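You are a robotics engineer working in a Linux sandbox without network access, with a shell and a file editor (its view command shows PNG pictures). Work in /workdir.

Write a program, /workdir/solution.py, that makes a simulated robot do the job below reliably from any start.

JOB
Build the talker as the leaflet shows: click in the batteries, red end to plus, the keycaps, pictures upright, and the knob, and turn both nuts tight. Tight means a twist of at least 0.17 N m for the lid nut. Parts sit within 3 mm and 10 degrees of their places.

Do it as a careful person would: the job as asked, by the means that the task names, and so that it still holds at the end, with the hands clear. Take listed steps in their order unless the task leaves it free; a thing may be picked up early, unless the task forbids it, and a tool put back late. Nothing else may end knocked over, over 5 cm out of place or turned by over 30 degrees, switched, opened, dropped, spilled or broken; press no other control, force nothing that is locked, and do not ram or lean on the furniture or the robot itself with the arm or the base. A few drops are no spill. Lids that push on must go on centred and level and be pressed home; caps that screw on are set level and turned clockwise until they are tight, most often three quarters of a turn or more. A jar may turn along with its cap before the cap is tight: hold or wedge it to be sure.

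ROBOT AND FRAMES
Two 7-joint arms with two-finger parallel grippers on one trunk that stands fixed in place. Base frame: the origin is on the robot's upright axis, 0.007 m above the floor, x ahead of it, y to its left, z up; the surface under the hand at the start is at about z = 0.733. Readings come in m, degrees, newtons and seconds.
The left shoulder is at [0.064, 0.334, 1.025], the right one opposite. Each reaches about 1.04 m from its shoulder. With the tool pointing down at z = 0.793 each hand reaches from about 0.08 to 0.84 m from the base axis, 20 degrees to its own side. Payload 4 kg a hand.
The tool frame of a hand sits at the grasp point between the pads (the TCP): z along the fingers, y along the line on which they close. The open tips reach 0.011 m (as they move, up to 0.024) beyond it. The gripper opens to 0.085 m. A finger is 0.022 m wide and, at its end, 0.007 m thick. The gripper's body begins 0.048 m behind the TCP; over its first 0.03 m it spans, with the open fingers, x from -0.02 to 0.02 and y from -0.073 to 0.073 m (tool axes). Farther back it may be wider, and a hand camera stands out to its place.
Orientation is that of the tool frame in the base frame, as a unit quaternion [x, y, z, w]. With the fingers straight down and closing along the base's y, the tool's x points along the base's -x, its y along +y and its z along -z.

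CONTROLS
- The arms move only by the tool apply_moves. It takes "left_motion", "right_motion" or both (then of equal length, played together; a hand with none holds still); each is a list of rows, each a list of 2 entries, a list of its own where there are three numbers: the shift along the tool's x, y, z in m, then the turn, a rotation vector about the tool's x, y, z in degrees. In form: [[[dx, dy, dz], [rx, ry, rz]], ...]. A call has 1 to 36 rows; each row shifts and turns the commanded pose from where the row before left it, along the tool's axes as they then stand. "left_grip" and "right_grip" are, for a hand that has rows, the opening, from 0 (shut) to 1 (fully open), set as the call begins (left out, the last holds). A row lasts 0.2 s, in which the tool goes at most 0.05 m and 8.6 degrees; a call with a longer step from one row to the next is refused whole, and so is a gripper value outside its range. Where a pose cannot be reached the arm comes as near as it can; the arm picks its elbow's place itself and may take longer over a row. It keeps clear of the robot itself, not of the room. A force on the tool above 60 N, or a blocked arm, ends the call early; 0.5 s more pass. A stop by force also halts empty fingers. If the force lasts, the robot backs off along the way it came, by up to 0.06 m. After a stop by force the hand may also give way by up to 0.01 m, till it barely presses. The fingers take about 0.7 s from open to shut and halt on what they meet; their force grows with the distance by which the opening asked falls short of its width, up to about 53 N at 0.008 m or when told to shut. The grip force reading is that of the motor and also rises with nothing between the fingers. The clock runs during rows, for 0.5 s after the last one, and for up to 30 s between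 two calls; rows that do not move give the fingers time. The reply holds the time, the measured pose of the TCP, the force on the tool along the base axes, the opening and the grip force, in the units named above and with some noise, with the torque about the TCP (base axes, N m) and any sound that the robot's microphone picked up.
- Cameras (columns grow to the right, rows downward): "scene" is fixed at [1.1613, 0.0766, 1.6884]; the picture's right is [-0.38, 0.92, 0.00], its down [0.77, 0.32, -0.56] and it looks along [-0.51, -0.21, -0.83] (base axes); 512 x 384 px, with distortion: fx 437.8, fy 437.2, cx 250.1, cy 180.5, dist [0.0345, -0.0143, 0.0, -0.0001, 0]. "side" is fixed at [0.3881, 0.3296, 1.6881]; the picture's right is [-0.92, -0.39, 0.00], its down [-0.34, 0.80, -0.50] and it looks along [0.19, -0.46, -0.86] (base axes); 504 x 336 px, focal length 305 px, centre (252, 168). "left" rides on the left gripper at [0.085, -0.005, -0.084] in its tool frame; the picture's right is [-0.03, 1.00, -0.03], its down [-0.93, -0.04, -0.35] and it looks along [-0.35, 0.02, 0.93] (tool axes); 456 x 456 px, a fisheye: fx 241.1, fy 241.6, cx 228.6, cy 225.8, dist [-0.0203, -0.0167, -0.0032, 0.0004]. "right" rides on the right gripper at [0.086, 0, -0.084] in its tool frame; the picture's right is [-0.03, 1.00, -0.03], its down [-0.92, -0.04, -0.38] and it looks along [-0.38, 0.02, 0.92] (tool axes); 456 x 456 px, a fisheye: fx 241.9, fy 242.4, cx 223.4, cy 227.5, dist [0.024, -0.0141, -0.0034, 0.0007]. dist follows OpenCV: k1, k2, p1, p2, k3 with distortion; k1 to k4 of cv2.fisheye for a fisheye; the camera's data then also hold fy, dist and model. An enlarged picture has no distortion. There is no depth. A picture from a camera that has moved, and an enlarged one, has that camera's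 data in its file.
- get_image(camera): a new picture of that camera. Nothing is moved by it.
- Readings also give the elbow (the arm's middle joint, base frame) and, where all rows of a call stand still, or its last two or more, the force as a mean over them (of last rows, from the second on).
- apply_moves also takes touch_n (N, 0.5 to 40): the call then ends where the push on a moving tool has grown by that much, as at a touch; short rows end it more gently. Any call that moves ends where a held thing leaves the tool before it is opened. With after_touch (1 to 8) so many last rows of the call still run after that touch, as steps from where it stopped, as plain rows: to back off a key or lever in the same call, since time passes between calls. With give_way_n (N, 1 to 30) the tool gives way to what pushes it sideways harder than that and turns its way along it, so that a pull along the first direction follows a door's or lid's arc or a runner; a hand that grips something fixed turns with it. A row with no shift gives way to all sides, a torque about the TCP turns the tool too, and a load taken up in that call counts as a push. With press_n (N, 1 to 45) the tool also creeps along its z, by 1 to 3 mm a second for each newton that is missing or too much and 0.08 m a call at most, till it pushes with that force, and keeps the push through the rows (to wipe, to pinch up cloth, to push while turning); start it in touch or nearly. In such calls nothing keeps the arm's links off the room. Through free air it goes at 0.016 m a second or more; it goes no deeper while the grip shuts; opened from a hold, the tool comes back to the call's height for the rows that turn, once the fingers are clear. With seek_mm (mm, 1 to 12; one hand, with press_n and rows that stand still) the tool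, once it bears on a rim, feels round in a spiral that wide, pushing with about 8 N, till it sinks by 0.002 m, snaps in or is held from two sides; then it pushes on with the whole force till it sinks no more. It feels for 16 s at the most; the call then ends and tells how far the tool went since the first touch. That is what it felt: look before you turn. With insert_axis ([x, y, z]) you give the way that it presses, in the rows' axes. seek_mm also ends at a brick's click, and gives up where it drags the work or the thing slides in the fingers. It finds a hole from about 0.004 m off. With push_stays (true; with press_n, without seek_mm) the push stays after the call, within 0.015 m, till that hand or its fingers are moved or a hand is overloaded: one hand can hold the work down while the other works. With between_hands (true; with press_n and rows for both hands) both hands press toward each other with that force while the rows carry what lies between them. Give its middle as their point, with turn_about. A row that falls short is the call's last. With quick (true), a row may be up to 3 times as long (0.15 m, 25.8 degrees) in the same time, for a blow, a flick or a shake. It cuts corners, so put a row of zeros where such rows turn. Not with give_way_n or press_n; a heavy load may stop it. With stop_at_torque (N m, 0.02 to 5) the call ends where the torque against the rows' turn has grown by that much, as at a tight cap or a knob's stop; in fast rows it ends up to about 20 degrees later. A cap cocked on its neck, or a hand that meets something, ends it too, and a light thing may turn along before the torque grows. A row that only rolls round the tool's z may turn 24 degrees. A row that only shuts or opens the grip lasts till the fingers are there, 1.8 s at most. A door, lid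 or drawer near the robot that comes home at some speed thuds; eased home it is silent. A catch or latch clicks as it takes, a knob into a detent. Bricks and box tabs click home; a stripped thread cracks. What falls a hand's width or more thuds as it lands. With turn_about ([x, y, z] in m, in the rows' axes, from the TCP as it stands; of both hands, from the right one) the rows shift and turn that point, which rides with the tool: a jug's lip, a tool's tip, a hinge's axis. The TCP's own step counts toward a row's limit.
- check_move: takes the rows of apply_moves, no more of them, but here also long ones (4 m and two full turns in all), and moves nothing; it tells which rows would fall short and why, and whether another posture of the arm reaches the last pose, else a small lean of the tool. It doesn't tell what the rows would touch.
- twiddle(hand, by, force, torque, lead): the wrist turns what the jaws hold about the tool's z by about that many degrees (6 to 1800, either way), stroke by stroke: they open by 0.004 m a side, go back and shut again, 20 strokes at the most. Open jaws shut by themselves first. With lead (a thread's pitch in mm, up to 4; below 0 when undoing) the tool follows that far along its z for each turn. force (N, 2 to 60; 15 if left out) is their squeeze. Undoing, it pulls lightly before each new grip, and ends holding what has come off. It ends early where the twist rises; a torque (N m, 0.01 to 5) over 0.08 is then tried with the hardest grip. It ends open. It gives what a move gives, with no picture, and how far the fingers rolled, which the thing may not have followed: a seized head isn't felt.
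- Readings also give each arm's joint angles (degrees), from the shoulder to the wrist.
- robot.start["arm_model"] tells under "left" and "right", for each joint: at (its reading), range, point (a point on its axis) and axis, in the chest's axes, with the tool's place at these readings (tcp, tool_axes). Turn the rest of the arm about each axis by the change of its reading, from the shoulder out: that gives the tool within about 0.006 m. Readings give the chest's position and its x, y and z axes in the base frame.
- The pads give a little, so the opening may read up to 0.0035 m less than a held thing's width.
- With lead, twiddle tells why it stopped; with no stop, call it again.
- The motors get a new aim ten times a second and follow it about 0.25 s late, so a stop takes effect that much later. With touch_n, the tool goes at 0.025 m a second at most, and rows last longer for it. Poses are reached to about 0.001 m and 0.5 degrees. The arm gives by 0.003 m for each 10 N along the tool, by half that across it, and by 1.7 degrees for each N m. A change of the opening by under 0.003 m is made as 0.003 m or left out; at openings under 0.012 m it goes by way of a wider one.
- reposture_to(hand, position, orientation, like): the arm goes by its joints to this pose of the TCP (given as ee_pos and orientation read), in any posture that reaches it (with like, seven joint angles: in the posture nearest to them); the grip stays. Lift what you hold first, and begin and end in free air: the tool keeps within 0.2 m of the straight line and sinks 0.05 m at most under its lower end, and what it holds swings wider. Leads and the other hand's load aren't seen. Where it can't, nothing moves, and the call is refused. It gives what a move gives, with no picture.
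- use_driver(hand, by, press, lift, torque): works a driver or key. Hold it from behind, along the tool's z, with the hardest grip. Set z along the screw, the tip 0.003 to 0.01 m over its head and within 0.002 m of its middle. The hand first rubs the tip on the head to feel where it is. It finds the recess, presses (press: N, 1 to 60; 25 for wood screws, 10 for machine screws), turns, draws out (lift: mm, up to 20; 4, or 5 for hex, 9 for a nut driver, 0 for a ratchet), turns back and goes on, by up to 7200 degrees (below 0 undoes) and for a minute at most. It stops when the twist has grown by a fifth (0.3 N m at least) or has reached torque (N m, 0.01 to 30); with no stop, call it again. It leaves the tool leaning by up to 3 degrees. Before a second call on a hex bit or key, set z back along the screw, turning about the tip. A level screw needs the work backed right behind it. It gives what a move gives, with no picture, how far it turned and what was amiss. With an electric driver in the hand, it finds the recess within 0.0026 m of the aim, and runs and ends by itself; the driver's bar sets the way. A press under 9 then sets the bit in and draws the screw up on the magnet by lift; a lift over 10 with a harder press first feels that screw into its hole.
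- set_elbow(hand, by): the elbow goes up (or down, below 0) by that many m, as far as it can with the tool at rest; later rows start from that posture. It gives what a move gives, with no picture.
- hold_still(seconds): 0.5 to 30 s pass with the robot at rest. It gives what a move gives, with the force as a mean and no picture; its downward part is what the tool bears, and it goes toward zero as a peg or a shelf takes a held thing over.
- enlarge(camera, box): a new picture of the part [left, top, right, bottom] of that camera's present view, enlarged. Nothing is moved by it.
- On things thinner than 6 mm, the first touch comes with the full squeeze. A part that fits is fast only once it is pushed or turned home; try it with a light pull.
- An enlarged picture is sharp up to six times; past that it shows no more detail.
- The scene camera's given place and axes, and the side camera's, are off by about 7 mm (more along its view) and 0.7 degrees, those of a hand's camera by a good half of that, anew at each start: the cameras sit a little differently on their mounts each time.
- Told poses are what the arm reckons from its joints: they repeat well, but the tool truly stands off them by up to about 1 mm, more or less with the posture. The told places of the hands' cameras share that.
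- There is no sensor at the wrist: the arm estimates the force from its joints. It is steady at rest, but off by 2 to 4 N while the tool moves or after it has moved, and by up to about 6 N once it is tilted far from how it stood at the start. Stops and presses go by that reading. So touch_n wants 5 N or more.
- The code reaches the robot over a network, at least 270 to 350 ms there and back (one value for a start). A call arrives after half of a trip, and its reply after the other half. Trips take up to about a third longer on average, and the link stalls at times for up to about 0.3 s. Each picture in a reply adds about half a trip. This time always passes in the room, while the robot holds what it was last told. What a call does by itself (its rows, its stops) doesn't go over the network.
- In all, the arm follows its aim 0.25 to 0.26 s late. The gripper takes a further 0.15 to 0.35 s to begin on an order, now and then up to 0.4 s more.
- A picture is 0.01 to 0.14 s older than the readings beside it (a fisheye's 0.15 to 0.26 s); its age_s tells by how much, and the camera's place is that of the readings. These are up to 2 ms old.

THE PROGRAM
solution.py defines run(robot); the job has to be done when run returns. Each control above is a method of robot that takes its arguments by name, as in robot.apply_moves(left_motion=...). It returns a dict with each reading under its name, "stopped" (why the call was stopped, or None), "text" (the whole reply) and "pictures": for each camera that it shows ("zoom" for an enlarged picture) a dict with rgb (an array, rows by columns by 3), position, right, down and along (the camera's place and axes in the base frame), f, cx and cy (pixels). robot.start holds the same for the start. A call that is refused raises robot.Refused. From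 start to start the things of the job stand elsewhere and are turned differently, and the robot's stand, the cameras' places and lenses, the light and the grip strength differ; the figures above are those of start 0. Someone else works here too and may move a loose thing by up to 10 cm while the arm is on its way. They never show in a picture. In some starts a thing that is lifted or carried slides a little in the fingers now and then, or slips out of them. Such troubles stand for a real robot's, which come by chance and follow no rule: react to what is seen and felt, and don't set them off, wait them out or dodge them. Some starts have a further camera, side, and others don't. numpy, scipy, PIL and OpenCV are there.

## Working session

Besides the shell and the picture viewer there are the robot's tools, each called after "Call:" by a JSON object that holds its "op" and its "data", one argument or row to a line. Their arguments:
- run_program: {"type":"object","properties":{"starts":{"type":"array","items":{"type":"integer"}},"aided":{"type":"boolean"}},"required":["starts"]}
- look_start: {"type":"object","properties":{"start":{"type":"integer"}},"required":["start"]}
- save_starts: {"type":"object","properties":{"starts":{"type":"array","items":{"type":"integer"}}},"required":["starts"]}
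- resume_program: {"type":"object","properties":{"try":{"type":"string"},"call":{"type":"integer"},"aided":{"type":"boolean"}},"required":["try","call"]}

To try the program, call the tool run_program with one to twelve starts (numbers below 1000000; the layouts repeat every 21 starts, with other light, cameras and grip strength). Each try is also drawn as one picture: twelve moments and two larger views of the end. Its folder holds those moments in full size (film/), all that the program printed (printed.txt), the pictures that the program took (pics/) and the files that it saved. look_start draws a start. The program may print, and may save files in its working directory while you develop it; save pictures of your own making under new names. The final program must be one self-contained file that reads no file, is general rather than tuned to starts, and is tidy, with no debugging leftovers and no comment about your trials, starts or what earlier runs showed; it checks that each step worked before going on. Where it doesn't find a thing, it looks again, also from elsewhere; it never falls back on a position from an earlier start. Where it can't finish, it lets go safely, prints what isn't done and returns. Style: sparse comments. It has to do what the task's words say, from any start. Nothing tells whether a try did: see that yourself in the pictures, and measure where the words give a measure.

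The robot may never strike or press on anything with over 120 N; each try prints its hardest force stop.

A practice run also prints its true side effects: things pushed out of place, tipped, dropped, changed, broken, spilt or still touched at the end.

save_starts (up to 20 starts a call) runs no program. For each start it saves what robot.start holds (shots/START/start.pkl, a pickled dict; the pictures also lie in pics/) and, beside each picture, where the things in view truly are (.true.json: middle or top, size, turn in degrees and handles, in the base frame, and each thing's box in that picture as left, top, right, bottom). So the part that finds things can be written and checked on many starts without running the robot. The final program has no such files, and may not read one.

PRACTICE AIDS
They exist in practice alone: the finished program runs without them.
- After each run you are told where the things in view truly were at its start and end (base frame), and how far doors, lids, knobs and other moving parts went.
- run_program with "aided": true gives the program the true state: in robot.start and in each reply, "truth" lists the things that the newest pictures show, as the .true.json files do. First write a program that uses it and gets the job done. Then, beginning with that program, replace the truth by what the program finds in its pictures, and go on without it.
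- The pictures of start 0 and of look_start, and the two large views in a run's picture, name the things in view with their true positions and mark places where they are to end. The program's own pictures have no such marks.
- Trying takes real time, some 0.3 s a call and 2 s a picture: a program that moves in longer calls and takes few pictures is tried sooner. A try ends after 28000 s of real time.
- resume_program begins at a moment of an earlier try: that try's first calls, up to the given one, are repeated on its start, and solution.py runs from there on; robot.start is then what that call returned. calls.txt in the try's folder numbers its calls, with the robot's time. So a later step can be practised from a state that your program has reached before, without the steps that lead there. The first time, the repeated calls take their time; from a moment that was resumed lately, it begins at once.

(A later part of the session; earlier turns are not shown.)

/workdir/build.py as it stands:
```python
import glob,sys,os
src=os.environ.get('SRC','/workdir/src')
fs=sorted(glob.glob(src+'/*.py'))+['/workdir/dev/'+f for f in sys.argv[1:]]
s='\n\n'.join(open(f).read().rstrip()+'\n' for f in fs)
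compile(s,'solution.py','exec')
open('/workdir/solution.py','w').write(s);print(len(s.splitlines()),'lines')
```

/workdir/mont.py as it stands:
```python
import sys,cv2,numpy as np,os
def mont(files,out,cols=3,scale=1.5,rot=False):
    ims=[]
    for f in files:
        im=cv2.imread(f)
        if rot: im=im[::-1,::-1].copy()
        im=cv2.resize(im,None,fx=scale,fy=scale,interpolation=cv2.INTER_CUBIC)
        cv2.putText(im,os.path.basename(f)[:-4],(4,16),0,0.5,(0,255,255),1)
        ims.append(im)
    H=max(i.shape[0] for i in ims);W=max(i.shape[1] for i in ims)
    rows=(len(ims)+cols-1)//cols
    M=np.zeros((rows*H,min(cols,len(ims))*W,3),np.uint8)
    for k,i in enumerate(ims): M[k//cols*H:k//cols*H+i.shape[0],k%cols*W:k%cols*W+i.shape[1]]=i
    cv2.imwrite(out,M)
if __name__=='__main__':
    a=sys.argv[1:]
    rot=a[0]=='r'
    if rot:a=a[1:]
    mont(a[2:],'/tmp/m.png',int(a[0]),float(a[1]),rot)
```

View /workdir/runs/087_start112/film.png

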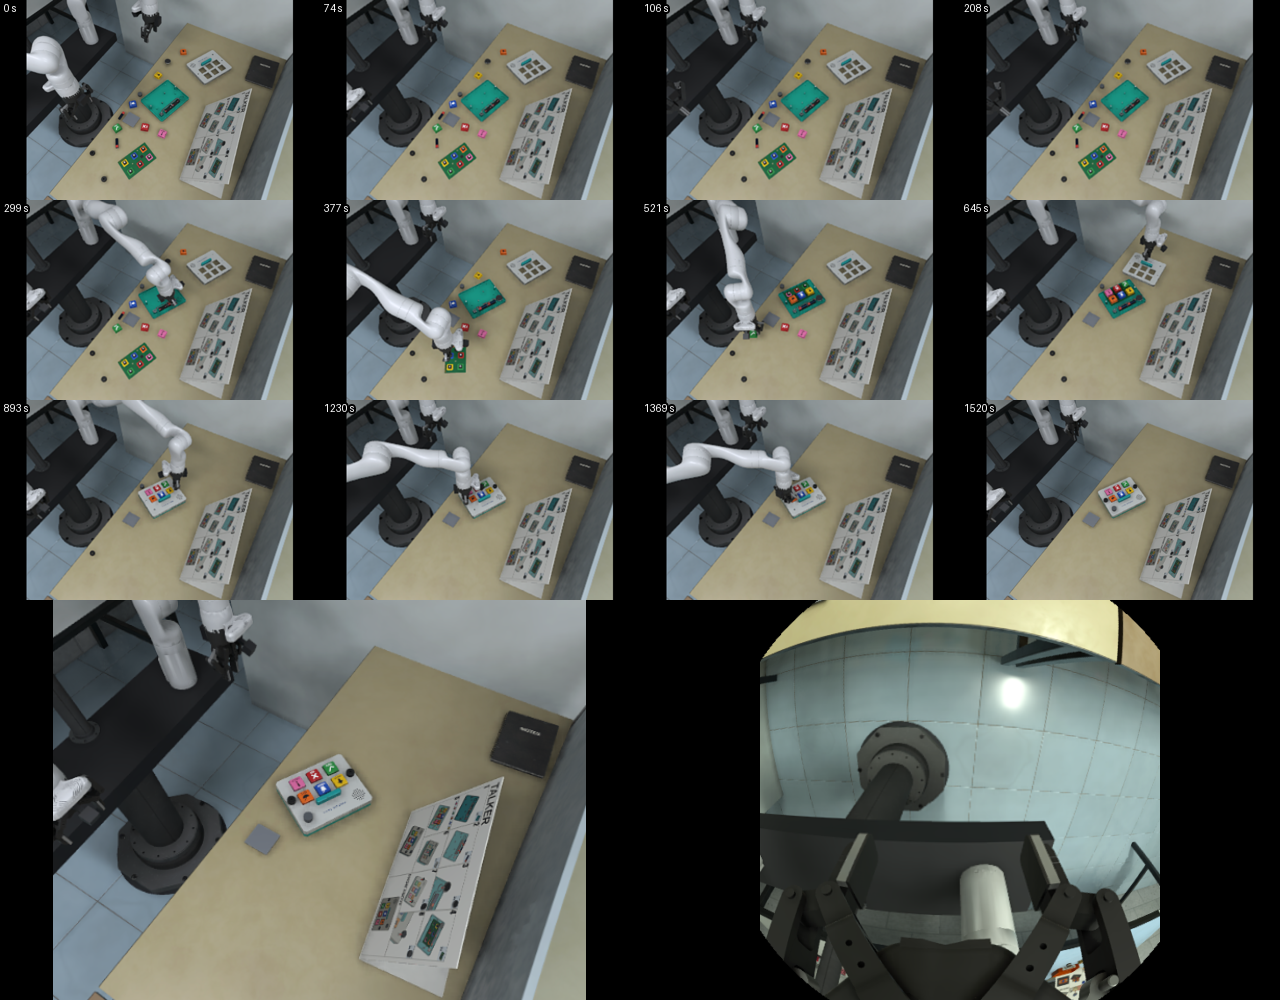

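```bash
cd /workdir; cp -r src dev/src_v6; ls runs/087_start112/film; python3 mont.py 4 0.7 $(ls runs/087_start112/pics/*.png | sort -t/ -k4 -n | tail -8)
```

```text
00_0s.png
01_74s.png
02_106s.png
03_208s.png
04_299s.png
05_377s.png
06_521s.png
07_645s.png
08_893s.png
09_1230s.png
10_1369s.png
11_1520s.png
```

View /tmp/m.png

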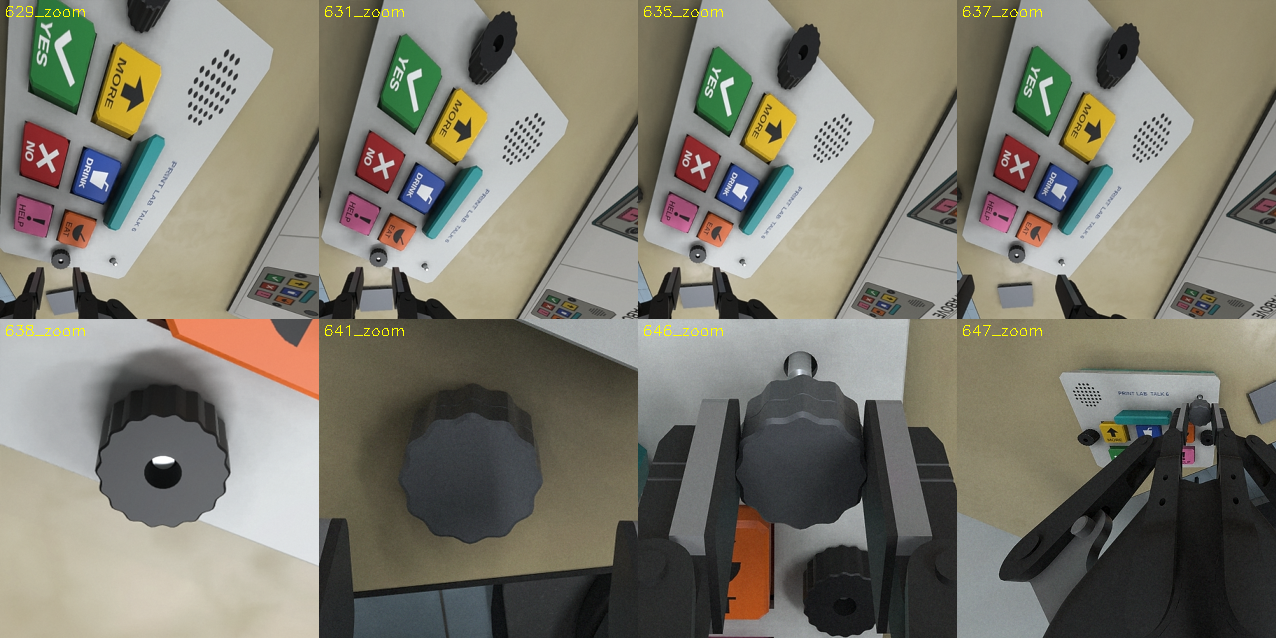

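Call:
{"op": "run_program", "data": {
  "starts": [116,117,118,119,120,121,122]
}}

```text
start 116: the program ran to its end; ended at 1313 s after 492 calls; force stops 0; side effects: none; picture: runs/088_start116/film.png
truly, at the start (base frame, m): talker case middle [0.708, -0.071, 0.763], turned -90.0 degrees; speaker middle [0.84, -0.136, 0.752], turned -94.0 degrees; switch board middle [0.759, -0.471, 0.752], turned -159.0 degrees; talker lid middle [0.868, 0.31, 0.761], turned 71.0 degrees; battery middle [0.632, -0.214, 0.749], turned -173.0 degrees; battery middle [0.696, -0.244, 0.749], turned 15.0 degrees; more keycap middle [0.707, 0.367, 0.75], turned -5.0 degrees; drink keycap middle [0.479, -0.476, 0.75], turned -23.0 degrees; eat keycap middle [0.668, 0.181, 0.75], turned -102.0 degrees; yes keycap middle [0.618, -0.376, 0.75], turned 28.0 degrees; no keycap middle [0.542, -0.112, 0.75], turned -62.0 degrees; help keycap middle [0.538, -0.345, 0.75], turned -91.0 degrees; lid nut middle [0.683, -0.386, 0.748], turned -145.0 degrees; lid nut middle [0.519, -0.406, 0.748], turned 173.0 degrees; volume knob middle [0.749, 0.159, 0.751], turned 97.0 degrees; battery rest middle [0.546, -0.2, 0.746], turned -86.0 degrees
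truly, at the end (base frame, m): talker case middle [0.65, -0.043, 0.763], turned -65.0 degrees; speaker middle [0.67, 0.054, 0.758], turned -10.0 degrees; switch board middle [0.623, -0.055, 0.763], turned -65.0 degrees; talker lid middle [0.651, -0.042, 0.774], turned -65.0 degrees; battery middle [0.715, -0.045, 0.759], turned -65.0 degrees; battery middle [0.692, 0.006, 0.759], turned -65.0 degrees; more keycap middle [0.624, 0.005, 0.774], turned -66.0 degrees; drink keycap middle [0.646, -0.045, 0.774], turned -65.0 degrees; eat keycap middle [0.669, -0.094, 0.774], turned -66.0 degrees; yes keycap middle [0.578, -0.016, 0.774], turned -66.0 degrees; no keycap middle [0.601, -0.065, 0.774], turned -65.0 degrees; help keycap middle [0.623, -0.115, 0.774], turned -65.0 degrees; lid nut middle [0.6, 0.038, 0.781], turned 166.0 degrees; lid nut middle [0.679, -0.133, 0.781], turned 127.0 degrees; volume knob middle [0.736, -0.091, 0.784], turned 84.0 degrees; battery rest middle [0.546, -0.2, 0.746], turned -86.0 degrees
The talker is built.

start 117: the program ran to its end; ended at 2173 s after 941 calls; force stops 0; side effects: none; picture: runs/088_start117/film.png
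truly, at the start (base frame, m): talker case middle [0.691, -0.031, 0.76], turned -100.0 degrees; speaker middle [0.657, -0.293, 0.749], turned -24.0 degrees; switch board middle [0.924, -0.343, 0.748], turned 161.0 degrees; talker lid middle [0.716, 0.286, 0.758], turned -88.0 degrees; battery middle [0.783, -0.195, 0.746], turned 56.0 degrees; battery middle [0.592, -0.402, 0.746], turned 97.0 degrees; more keycap middle [0.511, 0.317, 0.747], turned 84.0 degrees; drink keycap middle [0.522, -0.178, 0.747], turned 12.0 degrees; eat keycap middle [0.561, 0.024, 0.747], turned -94.0 degrees; yes keycap middle [0.563, -0.33, 0.747], turned 152.0 degrees; no keycap middle [0.562, 0.159, 0.747], turned 80.0 degrees; help keycap middle [0.535, -0.053, 0.747], turned -153.0 degrees; lid nut middle [0.722, -0.24, 0.745], turned -115.0 degrees; lid nut middle [0.758, -0.476, 0.745], turned -84.0 degrees; volume knob middle [0.693, 0.432, 0.747], turned 115.0 degrees; battery rest middle [0.617, -0.201, 0.743], turned -71.0 degrees
truly, at the end (base frame, m): talker case middle [0.63, -0.014, 0.76], turned -84.0 degrees; speaker middle [0.679, 0.071, 0.755], turned 53.0 degrees; switch board middle [0.601, -0.017, 0.76], turned -84.0 degrees; talker lid middle [0.63, -0.015, 0.771], turned -84.0 degrees; battery middle [0.685, 0.019, 0.756], turned -84.0 degrees; battery middle [0.691, -0.037, 0.756], turned -84.0 degrees; more keycap middle [0.62, 0.039, 0.771], turned -83.0 degrees; drink keycap middle [0.625, -0.015, 0.771], turned -83.0 degrees; eat keycap middle [0.631, -0.069, 0.771], turned -83.0 degrees; yes keycap middle [0.57, 0.034, 0.771], turned -83.0 degrees; no keycap middle [0.576, -0.02, 0.771], turned -84.0 degrees; help keycap middle [0.582, -0.074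, 0.771], turned -85.0 degrees; lid nut middle [0.608, 0.078, 0.778], turned -172.0 degrees; lid nut middle [0.628, -0.109, 0.778], turned -167.0 degrees; volume knob middle [0.696, -0.088, 0.781], turned 94.0 degrees; battery rest middle [0.617, -0.201, 0.743], turned -71.0 degrees
Trying again: a nut is still loose
Trying again: a nut is still loose
A nut is as tight as the pads get it; they slip before its twist can be measured.
The talker is built.

start 118: the program ran to its end; ended at 1335 s after 510 calls; force stops 0; side effects: none; picture: runs/088_start118/film.png
truly, at the start (base frame, m): talker case middle [0.683, -0.251, 0.763], turned -113.0 degrees; speaker middle [0.479, -0.264, 0.752], turned -109.0 degrees; switch board middle [0.637, -0.498, 0.751], turned -92.0 degrees; talker lid middle [0.764, 0.049, 0.76], turned 166.0 degrees; battery middle [0.8, -0.387, 0.748], turned 60.0 degrees; battery middle [0.542, -0.227, 0.748], turned -6.0 degrees; more keycap middle [0.521, -0.515, 0.749], turned -75.0 degrees; drink keycap middle [0.566, -0.021, 0.749], turned -159.0 degrees; eat keycap middle [0.608, 0.235, 0.749], turned -46.0 degrees; yes keycap middle [0.535, -0.587, 0.749], turned -106.0 degrees; no keycap middle [0.519, -0.124, 0.749], turned 38.0 degrees; help keycap middle [0.637, -0.064, 0.749], turned -116.0 degrees; lid nut middle [0.675, -0.687, 0.747], turned 53.0 degrees; lid nut middle [0.404, -0.504, 0.747], turned -139.0 degrees; volume knob middle [0.461, -0.482, 0.75], turned -150.0 degrees; battery rest middle [0.491, -0.346, 0.745], turned 92.0 degrees
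truly, at the end (base frame, m): talker case middle [0.679, -0.254, 0.763], turned -115.0 degrees; speaker middle [0.765, -0.207, 0.758], turned -80.0 degrees; switch board middle [0.652, -0.241, 0.763], turned -116.0 degrees; talker lid middle [0.679, -0.254, 0.774], turned -115.0 degrees; battery middle [0.719, -0.304, 0.758], turned -115.0 degrees; battery middle [0.743, -0.254, 0.758], turned -115.0 degrees; more keycap middle [0.697, -0.203, 0.773], turned -115.0 degrees; drink keycap middle [0.674, -0.251, 0.773], turned -115.0 degrees; eat keycap middle [0.651, -0.3, 0.773], turned -116.0 degrees; yes keycap middle [0.652, -0.181, 0.773], turned -116.0 degrees; no keycap middle [0.629, -0.23, 0.773], turned -116.0 degrees; help keycap middle [0.606, -0.278, 0.773], turned -115.0 degrees; lid nut middle [0.707, -0.163, 0.78], turned 149.0 degrees; lid nut middle [0.628, -0.334, 0.78], turned 137.0 degrees; volume knob middle [0.697, -0.351, 0.784], turned -117.0 degrees; battery rest middle [0.491, -0.346, 0.745], turned 92.0 degrees
Trying again: the speaker is not where it was expected
The talker is built.

start 119: the program ran to its end; ended at 1473 s after 580 calls; force stops 0; side effects: none; picture: runs/088_start119/film.png
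truly, at the start (base frame, m): talker case middle [0.702, -0.175, 0.756], turned -98.0 degrees; speaker middle [0.562, -0.565, 0.745], turned 107.0 degrees; switch board middle [0.837, -0.492, 0.745], turned -174.0 degrees; talker lid middle [0.719, 0.149, 0.754], turned 170.0 degrees; battery middle [0.459, -0.565, 0.742], turned 145.0 degrees; battery middle [0.529, -0.098, 0.742], turned 23.0 degrees; more keycap middle [0.71, -0.001, 0.743], turned 89.0 degrees; drink keycap middle [0.524, -0.437, 0.743], turned 65.0 degrees; eat keycap middle [0.71, 0.357, 0.743], turned 9.0 degrees; yes keycap middle [0.511, -0.209, 0.743], turned -12.0 degrees; no keycap middle [0.584, -0.028, 0.743], turned 124.0 degrees; help keycap middle [0.711, -0.369, 0.743], turned -13.0 degrees; lid nut middle [0.81, -0.293, 0.741], turned -153.0 degrees; lid nut middle [0.467, -0.507, 0.741], turned 77.0 degrees; volume knob middle [0.6, -0.449, 0.744], turned -39.0 degrees; battery rest middle [0.508, -0.319, 0.739], turned -109.0 degrees
truly, at the end (base frame, m): talker case middle [0.699, -0.176, 0.756], turned -100.0 degrees; speaker middle [0.77, -0.108, 0.751], turned 178.0 degrees; switch board middle [0.67, -0.171, 0.756], turned -100.0 degrees; talker lid middle [0.699, -0.177, 0.767], turned -100.0 degrees; battery middle [0.751, -0.215, 0.752], turned -100.0 degrees; battery middle [0.761, -0.16, 0.752], turned -100.0 degrees; more keycap middle [0.704, -0.122, 0.767], turned -100.0 degrees; drink keycap middle [0.694, -0.176, 0.767], turned -101.0 degrees; eat keycap middle [0.684, -0.229, 0.767], turned -101.0 degrees; yes keycap middle [0.655, -0.113, 0.767], turned -100.0 degrees; no keycap middle [0.645, -0.166, 0.767], turned -101.0 degrees; help keycap middle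 [0.635, -0.22, 0.767], turned -100.0 degrees; lid nut middle [0.703, -0.082, 0.774], turned -97.0 degrees; lid nut middle [0.671, -0.267, 0.774], turned 13.0 degrees; volume knob middle [0.742, -0.265, 0.777], turned -10.0 degrees; battery rest middle [0.508, -0.319, 0.739], turned -109.0 degrees
Trying again: the battery slipped out of the fingers
The talker is built.

start 120: the program ran to its end; ended at 1374 s after 500 calls; force stops 0; side effects: none; picture: runs/088_start120/film.png
truly, at the start (base frame, m): talker case middle [0.626, 0.175, 0.761], turned 171.0 degrees; speaker middle [0.529, 0.349, 0.75], turned 91.0 degrees; switch board middle [0.772, -0.06, 0.749], turned -58.0 degrees; talker lid middle [0.684, 0.446, 0.759], turned -81.0 degrees; battery middle [0.667, -0.319, 0.747], turned -32.0 degrees; battery middle [0.808, 0.134, 0.747], turned -36.0 degrees; more keycap middle [0.446, 0.472, 0.748], turned 168.0 degrees; drink keycap middle [0.752, -0.23, 0.748], turned 12.0 degrees; eat keycap middle [0.823, -0.345, 0.748], turned -154.0 degrees; yes keycap middle [0.58, -0.214, 0.748], turned 116.0 degrees; no keycap middle [0.513, 0.672, 0.748], turned 121.0 degrees; help keycap middle [0.644, -0.139, 0.748], turned 4.0 degrees; lid nut middle [0.573, -0.153, 0.746], turned 133.0 degrees; lid nut middle [0.828, -0.183, 0.746], turned -101.0 degrees; volume knob middle [0.552, 0.424, 0.748], turned -90.0 degrees; battery rest middle [0.577, 0.01, 0.744], turned -60.0 degrees
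truly, at the end (base frame, m): talker case middle [0.621, 0.182, 0.761], turned 167.0 degrees; speaker middle [0.686, 0.108, 0.756], turned 73.0 degrees; switch board middle [0.629, 0.212, 0.761], turned 167.0 degrees; talker lid middle [0.622, 0.182, 0.772], turned 167.0 degrees; battery middle [0.635, 0.12, 0.757], turned 167.0 degrees; battery middle [0.58, 0.132, 0.757], turned 168.0 degrees; more keycap middle [0.676, 0.175, 0.772], turned 167.0 degrees; drink keycap middle [0.623, 0.187, 0.772], turned 167.0 degrees; eat keycap middle [0.57, 0.199, 0.772], turned 167.0 degrees; yes keycap middle [0.687, 0.224, 0.772], turned 167.0 degrees; no keycap middle [0.634, 0.236, 0.772], turned 167.0 degrees; help keycap middle [0.582, 0.248, 0.772], turned 167.0 degrees; lid nut middle [0.716, 0.173, 0.779], turned 170.0 degrees; lid nut middle [0.532, 0.215, 0.779], turned -67.0 degrees; volume knob middle [0.53, 0.144, 0.782], turned -103.0 degrees; battery rest middle [0.577, 0.01, 0.744], turned -60.0 degrees
The talker is built.

start 121: the program ran to its end; ended at 1364 s after 540 calls; force stops 0; side effects: none; picture: runs/088_start121/film.png
truly, at the start (base frame, m): talker case middle [0.678, -0.185, 0.754], turned -85.0 degrees; speaker middle [0.559, -0.564, 0.743], turned -71.0 degrees; switch board middle [0.853, -0.517, 0.742], turned -41.0 degrees; talker lid middle [0.776, 0.065, 0.752], turned -118.0 degrees; battery middle [0.543, -0.151, 0.74], turned 28.0 degrees; battery middle [0.528, -0.225, 0.74], turned -11.0 degrees; more keycap middle [0.703, -0.355, 0.741], turned -7.0 degrees; drink keycap middle [0.814, -0.203, 0.741], turned -55.0 degrees; eat keycap middle [0.661, -0.475, 0.741], turned 174.0 degrees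; yes keycap middle [0.555, 0.284, 0.741], turned -94.0 degrees; no keycap middle [0.572, -0.024, 0.741], turned -90.0 degrees; help keycap middle [0.739, -0.445, 0.741], turned 75.0 degrees; lid nut middle [0.773, -0.321, 0.739], turned 25.0 degrees; lid nut middle [0.621, 0.086, 0.739], turned -6.0 degrees; volume knob middle [0.593, 0.197, 0.741], turned -119.0 degrees; battery rest middle [0.54, -0.312, 0.737], turned -48.0 degrees
truly, at the end (base frame, m): talker case middle [0.675, -0.191, 0.754], turned -86.0 degrees; speaker middle [0.726, -0.108, 0.749], turned 49.0 degrees; switch board middle [0.645, -0.193, 0.754], turned -85.0 degrees; talker lid middle [0.675, -0.191, 0.765], turned -86.0 degrees; battery middle [0.735, -0.215, 0.75], turned -85.0 degrees; battery middle [0.731, -0.159, 0.75], turned -86.0 degrees; more keycap middle [0.665, -0.137, 0.765], turned -84.0 degrees; drink keycap middle [0.67, -0.191, 0.765], turned -85.0 degrees; eat keycap middle [0.674, -0.245, 0.765], turned -85.0 degrees; yes keycap middle [0.616, -0.141, 0.765], turned -85.0 degrees; no keycap middle [0.62, -0.195, 0.765], turned -85.0 degrees; help keycap middle [0.625, -0.249, 0.765], turned -85.0 degrees; lid nut middle [0.67, -0.285, 0.772], turned -19.0 degrees; lid nut middle [0.656, -0.098, 0.772], turned -103.0 degrees; volume knob middle [0.739, -0.266, 0.775], turned -145.0 degrees; battery rest middle [0.54, -0.312, 0.737], turned -48.0 degrees
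Trying again: the speaker is not where it was expected
The talker is built.

start 122: the program ran to its end; ended at 1452 s after 574 calls; force stops 0; side effects: none; picture: runs/088_start122/film.png
truly, at the start (base frame, m): talker case middle [0.722, 0.18, 0.754], turned -69.0 degrees; speaker middle [0.849, -0.026, 0.743], turned -17.0 degrees; switch board middle [0.884, -0.196, 0.742], turned -72.0 degrees; talker lid middle [0.631, 0.437, 0.752], turned 4.0 degrees; battery middle [0.58, 0.053, 0.74], turned -70.0 degrees; battery middle [0.658, -0.141, 0.74], turned 74.0 degrees; more keycap middle [0.631, 0.627, 0.741], turned -123.0 degrees; drink keycap middle [0.642, -0.248, 0.741], turned 1.0 degrees; eat keycap middle [0.541, 0.125, 0.741], turned -58.0 degrees; yes keycap middle [0.716, -0.068, 0.741], turned -145.0 degrees; no keycap middle [0.482, 0.546, 0.741], turned -174.0 degrees; help keycap middle [0.666, -0.362, 0.741], turned 20.0 degrees; lid nut middle [0.737, -0.24, 0.739], turned 103.0 degrees; lid nut middle [0.797, -0.03, 0.739], turned 170.0 degrees; volume knob middle [0.581, 0.213, 0.741], turned -178.0 degrees
truly, at the end (base frame, m): talker case middle [0.698, 0.211, 0.754], turned -81.0 degrees; speaker middle [0.743, 0.298, 0.749], turned -71.0 degrees; switch board middle [0.668, 0.207, 0.754], turned -81.0 degrees; talker lid middle [0.698, 0.211, 0.765], turned -81.0 degrees; battery middle [0.751, 0.247, 0.75], turned -80.0 degrees; battery middle [0.76, 0.192, 0.75], turned -81.0 degrees; more keycap middle [0.684, 0.264, 0.765], turned -81.0 degrees; drink keycap middle [0.693, 0.211, 0.765], turned -81.0 degrees; eat keycap middle [0.701, 0.157, 0.765], turned -82.0 degrees; yes keycap middle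 [0.635, 0.256, 0.765], turned -81.0 degrees; no keycap middle [0.643, 0.203, 0.765], turned -81.0 degrees; help keycap middle [0.652, 0.149, 0.765], turned -81.0 degrees; lid nut middle [0.701, 0.116, 0.771], turned 96.0 degrees; lid nut middle [0.671, 0.302, 0.771], turned 142.0 degrees; volume knob middle [0.768, 0.141, 0.775], turned 159.0 degrees; battery rest middle [0.629, -0.054, 0.736], turned -82.0 degrees
Trying again: the battery is not where it was expected
The talker is built.
```

```bash
cd /workdir; awk '{printf "%s%s", ($4=="twiddle"?"T":$4=="enlarge"?"e":$4=="apply_moves"?"m":$4=="get_image"?"G":"R"), (NR%100==0?" "NR"\n":"")}' runs/088_start117/calls.txt; echo; cat dev/adv.py dev/skip.py dev/lg.sh dev/sm.sh; cat dev/x26.py | head -120
```

```text
GGRReemmememememmememememGeeeeeeeeeeeemmGeeeeeeeeeeeememmmmemmmmmemmmmmememmmmemmmmmemmmmeemmmmmemmm 100
mmemmmmmemmmmeemmmmmmemmmmeemmmmeememmmmeemmmmeemRmemmmmeemmmmmmemmmmeemmmmmmemmmmeemmmmmmemmmmeemmm 200
mmmemmmmeemmmmmmemmmmemmmmemmmmeemmmmmmememmmmemmmmeemmemmmmeemTemTemTemTemTemTemTemTemTemTemTemTemT 300
emTemTemTemTemTemTemTemTemTemTemTemTemTemTemTemTemTemTemTemmemmmmmmmememmmmmmmememmmmmmmememTmememTm 400
ememTmemeememmmmeemTemTemTemTemTemTemTemTemTemTemTemTemTemTemTemTemTemTemTemTemTemTemTemTemTemTemTem 500
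TemTemTemTemmemmmmmmmememmmmmmmememmmmmmmememTmememTmememTmememmmmmmmememmmmmmmememmmmmmmememmmmmmme 600
memmmmmmmememTmemmmemRmememGeeeeeeeeeeeemmGeeeeeeeeeeeemmemTemmemmmmmmmememmmmmmmememmmmmmmememTmeme 700
mTmememTmememmmmmmmememmmmmmmememmmmmmmememmmmmmmememmmmmmmememTmemmmemRmememGeeeeeeeeeeeemmGeeeeeee 800
eeeeemmemTemmemmmmmmmememmmmmmmememmmmmmmememTmememTmememTmememmmmmmmememmmmmmmememmmmmmmememmmmmmme 900
memmmmmmmememTmemeemRmemmmmeemmmmmemmmmmm
# ---- dev only: true advance of the nuts
def _nut_angle(arm):
    TRUTH.clear()
    for cam in (arm.side,'scene'):
        if not any('nut' in k for k in TRUTH) or 'talker lid' not in TRUTH: arm.robot.get_image(camera=cam)
    N=[t for k,v in TRUTH.items() if 'nut' in k for t in v if norm(np.array(t['centre'][:2])*1e3-arm.pose[:2,3])<15]
    return np.array([TRUTH['talker lid'][0]['yaw']-N[0]['yaw'],TRUTH['talker lid'][0]['yaw']]) if N and 'talker lid' in TRUTH else np.array([np.nan]*2)
_rd=Builder.run_down;_wr=Arm.wrench;_A=[0]
def rd(self,arm,part,grasp):
    _rd(self,arm,part,grasp);_A[0]=_nut_angle(arm);builtins.print('\nnut',end=' ')
def wr(self,*a):
    s=_wr(self,*a);d=_nut_angle(self)-_A[0]
    builtins.print(f'{wrap(d[0]):.0f}/{wrap(d[1]):.0f}'+('S' if s else ''),end=' ');return s
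Builder.run_down=rd;Arm.wrench=wr
_tw=Arm.twiddle
def tw(self,angle,torque):
    s=_tw(self,angle,torque)
    if angle==8:
        d=_nut_angle(self)-_A[0];builtins.print(f'T{torque}:{wrap(d[0]):.0f}/{wrap(d[1]):.0f}'+('S' if s else ''),end=' ')
    return s
Arm.twiddle=tw
# ---- dev only: no nut run-down
def _tg(self,arm,part,grasp):
    arm.load=None;arm.twiddle(STROKE)
    with contextlib.suppress(Trouble): self.sight(arm,self.case)
    arm.rise()
Builder.tighten=_tg
_insp=Builder.inspect
Builder.inspect=lambda self,arm,part:self.count_in(part,part.seat) if part.shape is NUT else _insp(self,arm,part)
#!/bin/bash
sed -e 's/ j3,7 [-0-9. ]*/ /' -e 's/apply \([rl]\) /\1 /' -e 's/motion=//' -e 's/insert_axis=[^]]*]//' -e 's/ ([0-9]*)//' -e 's/ M \[[^]]*\]//' -e 's/\([0-9]\.[0-9]\)[0-9] /\1 /g' -e 's/\([0-9]\.[0-9]\)[0-9]\]/\1]/g' -e 's/ yaw / y/' -e 's/ tilt / t/' -e 's/,//g' -e 's/  */ /g' /workdir/runs/$1_start$2/log.txt | sed -e "s/{'stopped': \"stopped in row \([0-9]*\)[^\"]*as was asked[^\"]*\" 'stopped[^\"]*\"[^\"]*\"/{STOP\1/" -e "s/'stopped': \"stopped in row \([0-9]*\)[^\"]*as was asked[^\"]*\"/STOP\1/" | cut -c1-220
#!/bin/bash
# summary of odd things in runs
for d in /workdir/runs/$1_start${2:-*}; do echo "== $(basename $d)"; python3 - <<PY
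import re,glob
ctx=''
for l in open('$d/log.txt'):
    l=l.strip()
    if l.startswith('## '): ctx=l[3:]
    m=re.search(r'q=([\d.]+)',l);o=None
    if l.startswith('PRINT'): o=l[:170]
    elif l.startswith(('## slide','## push','## right','## retr')): o=' '
    elif 'seek' in l: o='seek '+l[l.find('{'):][30:110]
    elif 'repos' in l and 'calib' not in ctx: o=l[:40]
    elif "'heard'" in l and 'snap' not in l: o=l[l.find("'heard"):][:50]
    elif l.startswith('rum'): o=re.sub(' +',' ',l)
    elif 'touch_n=40' in l: o='push '+('snap' if 'snap' in l else 'NO SNAP')
    elif 'blocked' in l or 'reach' in l: o=l[:12]+l[l.find('{'):][:110]
    elif m and not l.startswith('hunt') and 'calib' not in ctx:
        d=[float(x) for x in l[l.rfind('[')+1:-1].split()]
        if float(m[1])<.55 or (l.startswith('gauge') and max(map(abs,d))>2.6) or (not ctx.startswith('take') and max(map(abs,d[:3]))>3.5): o=re.sub(' +',' ',l[:l.find('[')]+l[l.rfind('d ['):])
    if o: print(' ',ctx,'|',o)
PY
done
class Lab:
    def __init__(s,robot):
        s.robot=robot;s.side=min(('left','right'),key=lambda k:robot.start[k+'_ee_pos'][2])
        s.arm=Arm(robot,s.side);s.home=s.arm.pose.copy();s.h0=s.home.copy();s.first=None;s.tr()
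    def tr(s):
        TRUTH.clear()
        for cam in (s.side,'scene'):
            if not any('nut' in k for k in TRUTH) or 'talker lid' not in TRUTH: s.robot.get_image(camera=cam)
        n=min(sum([v for k,v in TRUTH.items() if 'nut' in k],[]),key=lambda t:norm(np.array(t['centre'][:2])*1e3-s.home[:2,3]))
        c=TRUTH['talker lid'][0];now=np.r_[np.array(n['centre'][:2])*1e3,c['yaw']-n['yaw'],c['yaw']]
        if s.first is None: s.first=now
        d=now-s.first;s.home[:2,3]=s.h0[:2,3]+d[:2]
        return f"adv {wrap(d[2]):.0f} (lid {d[3]:.0f} xy {d[0]:.0f} {d[1]:.0f})"
    def at(s,pose,w=32):
        a=s.arm;a.aim=a.pose
        a.play([[[0,0,-0.01],[0,0,0]]]*5);a.aim=a.pose
        a.go(raised(pose,22),width=w,rest=3);a.lower(pose)
    def reset(s):
        s.at(s.home@flat(yaw=25));s.arm.grip(0);s.arm.play([STILL]*3+[[[0,0,0],[0,0,-2]]]*7,press_n=6);s.arm.grip(32)
        return s.tr()
def roll(a,n): return [[[0,0,0],[0,0,a]]]*n
```

```bash
cd /workdir; python3 build.py dbg.py wrap.py adv.py
```

```text
1901 lines
```

Call:
{"op": "run_program", "data": {
  "starts": [117,108],
  "aided": true
}}

```text
start 117: the program ran to its end; ended at 1743 s after 730 calls; force stops 0; side effects: none; picture: runs/089_start117/film.png
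truly, at the start (base frame, m): talker case middle [0.691, -0.031, 0.76], turned -100.0 degrees; speaker middle [0.657, -0.293, 0.749], turned -24.0 degrees; switch board middle [0.924, -0.343, 0.748], turned 161.0 degrees; talker lid middle [0.716, 0.286, 0.758], turned -88.0 degrees; battery middle [0.783, -0.195, 0.746], turned 56.0 degrees; battery middle [0.592, -0.402, 0.746], turned 97.0 degrees; more keycap middle [0.511, 0.317, 0.747], turned 84.0 degrees; drink keycap middle [0.522, -0.178, 0.747], turned 12.0 degrees; eat keycap middle [0.561, 0.024, 0.747], turned -94.0 degrees; yes keycap middle [0.563, -0.33, 0.747], turned 152.0 degrees; no keycap middle [0.562, 0.159, 0.747], turned 80.0 degrees; help keycap middle [0.535, -0.053, 0.747], turned -153.0 degrees; lid nut middle [0.722, -0.24, 0.745], turned -115.0 degrees; lid nut middle [0.758, -0.476, 0.745], turned -84.0 degrees; volume knob middle [0.693, 0.432, 0.747], turned 115.0 degrees; battery rest middle [0.617, -0.201, 0.743], turned -71.0 degrees
truly, at the end (base frame, m): talker case middle [0.648, -0.007, 0.76], turned -79.0 degrees; speaker middle [0.689, 0.081, 0.755], turned 58.0 degrees; switch board middle [0.619, -0.014, 0.76], turned -79.0 degrees; talker lid middle [0.648, -0.008, 0.771], turned -79.0 degrees; battery middle [0.699, 0.03, 0.756], turned -78.0 degrees; battery middle [0.71, -0.024, 0.756], turned -79.0 degrees; more keycap middle [0.632, 0.044, 0.771], turned -79.0 degrees; drink keycap middle [0.643, -0.009, 0.771], turned -78.0 degrees; eat keycap middle [0.654, -0.062, 0.771], turned -78.0 degrees; yes keycap middle [0.583, 0.034, 0.771], turned -78.0 degrees; no keycap middle [0.594, -0.019, 0.771], turned -78.0 degrees; help keycap middle [0.605, -0.072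, 0.771], turned -79.0 degrees; lid nut middle [0.654, -0.102, 0.778], turned -166.0 degrees; lid nut middle [0.617, 0.082, 0.778], turned -149.0 degrees; volume knob middle [0.72, -0.074, 0.781], turned 71.0 degrees; battery rest middle [0.617, -0.201, 0.743], turned -71.0 degrees
Trying again: the yes keycap slipped out of the fingers

nut 0/-1 0/-1 0/-1 T0.27:5/0 T0.23:6/-1 T0.2:6/-1 10/-1 14/-1 21/-1 21/-2 23/-2 T0.06:23/-2S A nut is as tight as the pads get it; they slip before its twist can be measured.

nut 1/-1 2/-1 4/-1 T0.27:8/-2 T0.23:10/-2 T0.2:11/-2S Trying again: the knob is not where it was expected
The talker is built.

start 108: the program ran to its end; ended at 1075 s after 567 calls; force stops 0; side effects: none; picture: runs/089_start108/film.png
truly, at the start (base frame, m): talker case middle [0.672, 0.002, 0.753], turned -92.0 degrees; speaker middle [0.929, -0.204, 0.742], turned -141.0 degrees; switch board middle [0.816, -0.446, 0.741], turned -136.0 degrees; talker lid middle [0.735, 0.251, 0.751], turned -98.0 degrees; battery middle [0.718, -0.23, 0.739], turned -6.0 degrees; battery middle [0.83, 0.023, 0.739], turned 70.0 degrees; more keycap middle [0.77, 0.422, 0.74], turned 68.0 degrees; drink keycap middle [0.627, -0.343, 0.74], turned 42.0 degrees; eat keycap middle [0.624, 0.458, 0.74], turned -106.0 degrees; yes keycap middle [0.658, -0.489, 0.74], turned 157.0 degrees; no keycap middle [0.605, 0.391, 0.74], turned 165.0 degrees; help keycap middle [0.55, -0.221, 0.74], turned 81.0 degrees; lid nut middle [0.577, 0.281, 0.738], turned 113.0 degrees; lid nut middle [0.623, -0.412, 0.738], turned 73.0 degrees; volume knob middle [0.852, -0.153, 0.74], turned 43.0 degrees; battery rest middle [0.637, -0.208, 0.735], turned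 96.0 degrees
truly, at the end (base frame, m): talker case middle [0.675, 0.001, 0.753], turned -92.0 degrees; speaker middle [0.735, 0.078, 0.748], turned 173.0 degrees; switch board middle [0.645, 0.002, 0.753], turned -92.0 degrees; talker lid middle [0.675, 0.0, 0.764], turned -92.0 degrees; battery middle [0.732, -0.03, 0.749], turned -92.0 degrees; battery middle [0.734, 0.026, 0.749], turned -92.0 degrees; more keycap middle [0.672, 0.055, 0.764], turned -92.0 degrees; drink keycap middle [0.67, 0.001, 0.764], turned -92.0 degrees; eat keycap middle [0.668, -0.053, 0.764], turned -92.0 degrees; yes keycap middle [0.622, 0.057, 0.764], turned -91.0 degrees; no keycap middle [0.62, 0.003, 0.764], turned -92.0 degrees; help keycap middle [0.618, -0.051, 0.764], turned -92.0 degrees; lid nut middle [0.66, 0.126, 0.744], turned 70.0 degrees; lid nut middle [0.623, -0.412, 0.738], turned 73.0 degrees; volume knob middle [0.852, -0.153, 0.74], turned 43.0 degrees; battery rest middle [0.637, -0.208, 0.735], turned 96.0 degrees
Trying again: the board slipped out of the fingers
Trying again: the board slipped out of the fingers
Trying again: the nut slipped out of the fingers
Trying again: not to be seen: nut
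Trying again: the nut has toppled over
Trying again: not to be seen: nut
dev abort
```

```bash
cd /workdir; python3 build.py; dev/lg.sh 089 108 | awk '/advance nut/{p=1} p' | grep -v "^scan\|hunt" | cut -c1-200 | head -120; ls runs/089_start108/rum*.jpg
```

```text
1749 lines
#### advance nut call 324
## take left nut spin180 tilt0 w24 call 324
325 735.3 l 13 grip=0.424 [578.0 282.2 803.8 y-6.3 t0.2] F [1.9 -0.9 0.4] w 36.5 0.0 
 fit58 NUT q=0.8 [579.3 281.8 734.0 y172.9 t0.0] d [-1.1 0.1 2.7 0. -0. -0.8]
327 738.5 l touch_n=8 2 [579.8 282.1 758.4 y-6.3 t0.2] F [1.6 0.3 -0.4] w 36.5 0.1 
328 740.1 l 1 grip=0.0 [579.6 282.2 758.5 y-6.3 t0.2] F [1.6 0.3 0.0] w 23.9 44.7 
329 741.1 l 1 [579.1 282.8 778.3 y-6.4 t0.2] F [-0.7 0.1 -0.1] w 23.9 45.0 
## seat left spin0 tilt0 w24 call 329
330 744.4 l 14 [665.0 99.0 822.5 y-65.6 t0.2] F [0.7 0.4 -0.1] w 0.0 32.5 {'stopped': 'stopped in row 12 (left hand): the held thing left the tool; the commanded pose is now the measured one' 'stopped
PRINT Trying again: the nut slipped out of the fingers
## clear_hands call 330
331 745.4 l 1 grip=0.0 [664.9 99.0 822.5 y-65.5 t0.2] F [1.0 0.5 -0.7] w 0.0 31.8 
332 747.1 l 1 grip=0.059 [665.0 99.0 822.6 y-65.5 t0.2] F [1.0 0.6 -0.8] w 6.1 0.1 
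333 748.5 l 3 [664.9 99.4 867.4 y-65.5 t0.2] F [0.4 1.3 -0.5] w 6.1 0.0 
## examine nut call 333
334 751.5 l 9 grip=1.0 [685.6 81.0 908.8 y-20.2 t9.9] F [-0.3 0.4 -1.2] w 85.1 0.0 
336 755.9 l 15 grip=1.0 [630.6 59.3 902.0 y-119.9 t0.1] F [-0.1 0.2 0.2] w 85.1 0.0 
338 762.6 l 27 grip=1.0 [683.5 149.0 902.5 y80.0 t0.2] F [0.9 -0.5 -0.3] w 85.1 0.0 
 rum59 NUT v3 q=0.2 [612.1 51.6 759.6 y102.4 t2.7] guess [665. 99. 731.] truth [660. 126. 744.] 70.0 90 4s
 rum60 T90_1 v3 q=0.4 [675.7 31.0 743.3 y88.6 t4.7] guess [665. 99. 731.] truth [660. 126. 744.] 70.0 90 14s
## survey call 339
340 784.0 l 13 [339.8 270.5 959.9 y-0.1 t0.2] F [2.6 0.0 0.2] w 85.1 0.0 
341 787.8 r 11 grip=0.0 [510.3 -300.0 1169.6 y0.2 t21.9] F [-1.5 0.1 -1.9] w 0.0 27.4 
355 796.8 r 10 [339.6 -270.0 960.0 y0.1 t0.0] F [-1.0 -2.1 0.1] w 0.0 27.3 
356 800.0 l 12 grip=0.0 [510.1 209.9 1169.8 y0.2 t22.0] F [-0.2 -0.4 -1.2] w 0.0 32.3 
370 811.1 l 11 [339.5 269.7 960.1 y0.1 t0.1] F [0.5 1.6 0.8] w 0.0 32.4 
371 814.4 r 12 grip=0.0 [459.8 -470.1 1120.0 y0.1 t21.7] F [0.1 0.5 -0.2] w 0.0 27.7 
385 823.5 r 11 [339.6 -270.1 959.9 y-0.2 t0.1] F [1.5 -1.7 -0.7] w 0.0 27.9 
386 826.8 l 12 grip=0.0 [440.3 60.0 1119.5 y0.2 t21.6] F [1.4 -0.9 -1.0] w 0.0 32.7 
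400 837.1 l 11 [340.1 270.1 960.5 y-0.0 t0.2] F [0.0 1.0 -1.1] w 0.0 32.5 
401 840.5 r 13 grip=0.0 [619.9 -170.9 1090.2 y0.2 t22.0] F [-2.9 -0.1 -1.4] w 0.0 27.5 
415 849.9 r 12 [339.1 -270.0 960.9 y-0.2 t0.1] F [0.6 0.8 -0.3] w 0.0 27.5 
416 853.3 l 13 grip=0.0 [620.6 260.0 1090.3 y-0.1 t22.0] F [1.9 0.8 -1.5] w 0.0 32.9 
PRINT Trying again: not to be seen: nut
## clear_hands call 429
## examine nut call 429
430 864.8 l 14 grip=1.0 [688.1 -22.7 908.3 y-40.0 t9.9] F [-0.2 1.3 -0.4] w 85.1 0.0 
432 869.8 l 18 grip=1.0 [622.6 -7.6 902.3 y-160.0 t0.1] F [1.6 1.9 -0.9] w 85.1 0.0 
434 878.1 l 34 grip=1.0 [674.9 54.2 902.8 y99.9 t0.1] F [-0.2 -0.9 0.3] w 85.1 0.0 
 rum61 NUT v3 q=0.3 [609.6 0.8 759.4 y-95.9 t2.9] guess [675. 1. 731.] truth [660. 126. 744.] 70.0 90 4s
 rum62 T90_1 v3 q=0.4 [674.0 32.0 755.3 y-91.7 t17.9] guess [675. 1. 731.] truth [660. 126. 744.] 70.0 90 14s
## survey call 435
436 899.8 l 14 [339.9 270.8 960.1 y0.0 t0.1] F [1.4 0.0 -1.0] w 85.1 0.0 
437 902.9 r 11 grip=0.0 [510.0 -299.7 1170.5 y0.1 t21.9] F [-0.4 -0.9 -1.4] w 0.0 27.0 
451 912.0 r 11 [340.0 -269.8 959.7 y-0.1 t0.1] F [0.6 1.1 -0.7] w 0.0 26.9 
452 915.3 l 12 grip=0.0 [510.1 210.0 1170.2 y0.1 t21.9] F [0.6 -0.5 -1.0] w 0.0 36.2 
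## examine nut call 465
466 930.5 l 11 [339.4 270.4 959.8 y0.1 t0.3] F [0.3 -0.9 0.1] w 0.0 35.9 
467 933.1 r 9 grip=1.0 [454.4 -122.8 902.2 y20.0 t0.2] F [-1.2 -1.7 0.4] w 84.7 0.1 
469 937.0 r 13 grip=1.0 [402.2 -79.7 902.8 y99.8 t0.2] F [0.5 -2.8 0.1] w 84.7 0.0 
471 942.9 r 23 grip=1.0 [420.7 -181.7 902.6 y-59.7 t0.3] F [-1.0 1.9 0.7] w 84.7 0.1 
 rum63 NUT v3 q=0.2 [389.5 -73.8 786.8 y-147.1 t34.5] guess [ 402. -132. 731.] truth [ 623. -412. 738.] 73.0 0 5s
 rum64 T90_1 v3 q=0.3 [504.9 -161.7 762.7 y176.2 t3.3] guess [ 402. -132. 731.] truth [ 623. -412. 738.] 73.0 0 16s
PRINT Trying again: the nut has toppled over
## clear_hands call 472
## examine nut call 472
473 968.5 r 13 grip=1.0 [455.0 -123.0 902.6 y20.0 t0.2] F [-0.2 -0.8 0.2] w 84.7 0.1 
475 972.4 r 13 grip=1.0 [402.4 -79.3 903.1 y99.9 t0.3] F [0.5 -0.4 1.1] w 84.7 0.1 
477 978.4 r 23 grip=1.0 [420.1 -181.9 902.7 y-60.1 t0.1] F [1.0 -0.6 -0.6] w 84.7 0.1 
 rum65 NUT v3 q=0.0 [499.0 -171.6 731.2 y-142.5 t0.0] guess [ 402. -132. 731.] truth [ 623. -412. 738.] 73.0 0 5s
 rum66 T90_1 v3 q=0.3 [435.0 -225.9 764.8 y9.8 t0.0] guess [ 402. -132. 731.] truth [ 623. -412. 738.] 73.0 0 16s
## survey call 478
479 1003.6 r 12 grip=0.0 [510.6 -300.1 1170.3 y-0.1 t21.9] F [-0.7 -1.7 -1.8] w 0.0 32.9 
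493 1012.7 r 11 [339.8 -270.3 959.4 y0.2 t0.2] F [0.7 -1.8 -1.1] w 0.0 32.1 
494 1016.0 l 12 grip=0.0 [510.0 210.1 1170.3 y0.1 t21.9] F [0.8 -0.3 -0.3] w 0.0 36.1 
508 1026.9 l 11 [340.3 270.3 959.7 y0.0 t0.4] F [1.2 0.1 0.9] w 0.0 36.4 
509 1030.2 r 12 grip=0.0 [460.5 -470.3 1120.0 y0.1 t21.7] F [1.0 -0.6 -2.0] w 0.0 32.2 
523 1039.3 r 11 [339.7 -269.7 960.1 y-0.1 t0.1] F [1.3 -1.1 -1.6] w 0.0 32.5 
524 1042.6 l 12 grip=0.0 [439.9 59.6 1120.0 y-0.2 t22.0] F [0.5 0.6 0.5] w 0.0 36.4 
538 1052.8 l 11 [340.1 270.5 960.5 y-0.1 t0.1] F [0.8 0.4 -0.2] w 0.0 36.0 
539 1056.2 r 13 grip=0.0 [620.2 -170.1 1089.6 y-0.1 t21.6] F [-0.5 -1.7 -1.3] w 0.0 32.1 
553 1065.6 r 12 [339.6 -270.3 959.7 y0.0 t0.0] F [0.1 -0.2 -0.1] w 0.0 31.8 
554 1069.0 l 13 grip=0.0 [620.4 259.9 1089.4 y-0.0 t22.0] F [-1.1 -0.7 -0.1] w 0.0 36.3 
PRINT Trying again: not to be seen: nut
runs/089_start108/rum025_BOARD.jpg
runs/089_start108/rum027_BOARD.jpg
runs/089_start108/rum059_NUT.jpg
runs/089_start108/rum060_T90_1.jpg
runs/089_start108/rum061_NUT.jpg
runs/089_start108/rum062_T90_1.jpg
runs/089_start108/rum063_NUT.jpg
runs/089_start108/rum064_T90_1.jpg
runs/089_start108/rum065_NUT.jpg
runs/089_start108/rum066_T90_1.jpg
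```

```bash
cd /workdir; python3 mont.py 1 1.0 runs/089_start108/rum060_T90_1.jpg runs/089_start108/rum064_T90_1.jpg; grep hunt runs/089_start108/log.txt | tail -24
```

```text
   hunt eat q=0.81 [624.66 459.28 730.55 yaw -105.96 tilt 0.00]
   hunt yes q=0.89 [658.39 -488.80 731.84 yaw 157.02 tilt 0.00]
   hunt no q=0.22 [938.35 -28.81 731.39 yaw -14.79 tilt 0.00]
   hunt no q=0.78 [605.62 391.29 731.27 yaw 164.73 tilt 0.00]
   hunt help q=0.69 [550.17 -220.68 731.29 yaw 81.05 tilt 0.00]
   hunt NUT q=0.82 [623.58 -411.97 731.41 yaw -7.12 tilt 0.00]
   hunt NUT q=0.31 [930.96 -37.36 731.36 yaw 68.59 tilt 0.00]
   hunt NUT q=0.61 [578.04 282.05 731.28 yaw 174.17 tilt 0.00]
   hunt KNOB q=0.77 [851.70 -152.87 731.16 yaw -76.72 tilt 0.00]
   hunt KNOB q=0.73 [852.26 -151.18 731.43 yaw 13.76 tilt 0.00]
   hunt NUT q=0.31 [398.78 -131.85 731.29 yaw 171.12 tilt 0.00]
   hunt NUT q=0.39 [955.03 -82.68 731.23 yaw -10.73 tilt 0.00]
   hunt NUT q=0.35 [369.80 -329.17 731.24 yaw -7.98 tilt 0.00]
   hunt NUT q=0.23 [489.68 -218.02 731.31 yaw -2.88 tilt 0.00]
   hunt NUT q=0.33 [926.41 -58.14 731.34 yaw 81.80 tilt 0.00]
   hunt NUT q=0.35 [1028.00 470.15 731.38 yaw -4.91 tilt 0.00]
   hunt T90_1 q=0.63 [402.20 -132.19 731.20 yaw -139.67 tilt 0.00]
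   hunt T90_1 q=0.53 [395.64 63.64 731.24 yaw 139.72 tilt 0.00]
   hunt NUT q=0.30 [931.13 -37.70 731.31 yaw 167.42 tilt 0.00]
   hunt NUT q=0.40 [955.28 -82.52 731.30 yaw 68.67 tilt 0.00]
   hunt NUT q=0.30 [370.53 -329.61 731.36 yaw -0.06 tilt 0.00]
   hunt NUT q=0.31 [661.64 128.56 731.17 yaw -3.07 tilt 0.00]
   hunt NUT q=0.31 [926.45 -58.18 731.29 yaw -91.10 tilt 0.00]
   hunt NUT q=0.33 [1030.70 437.57 731.30 yaw -176.07 tilt 0.00]
```

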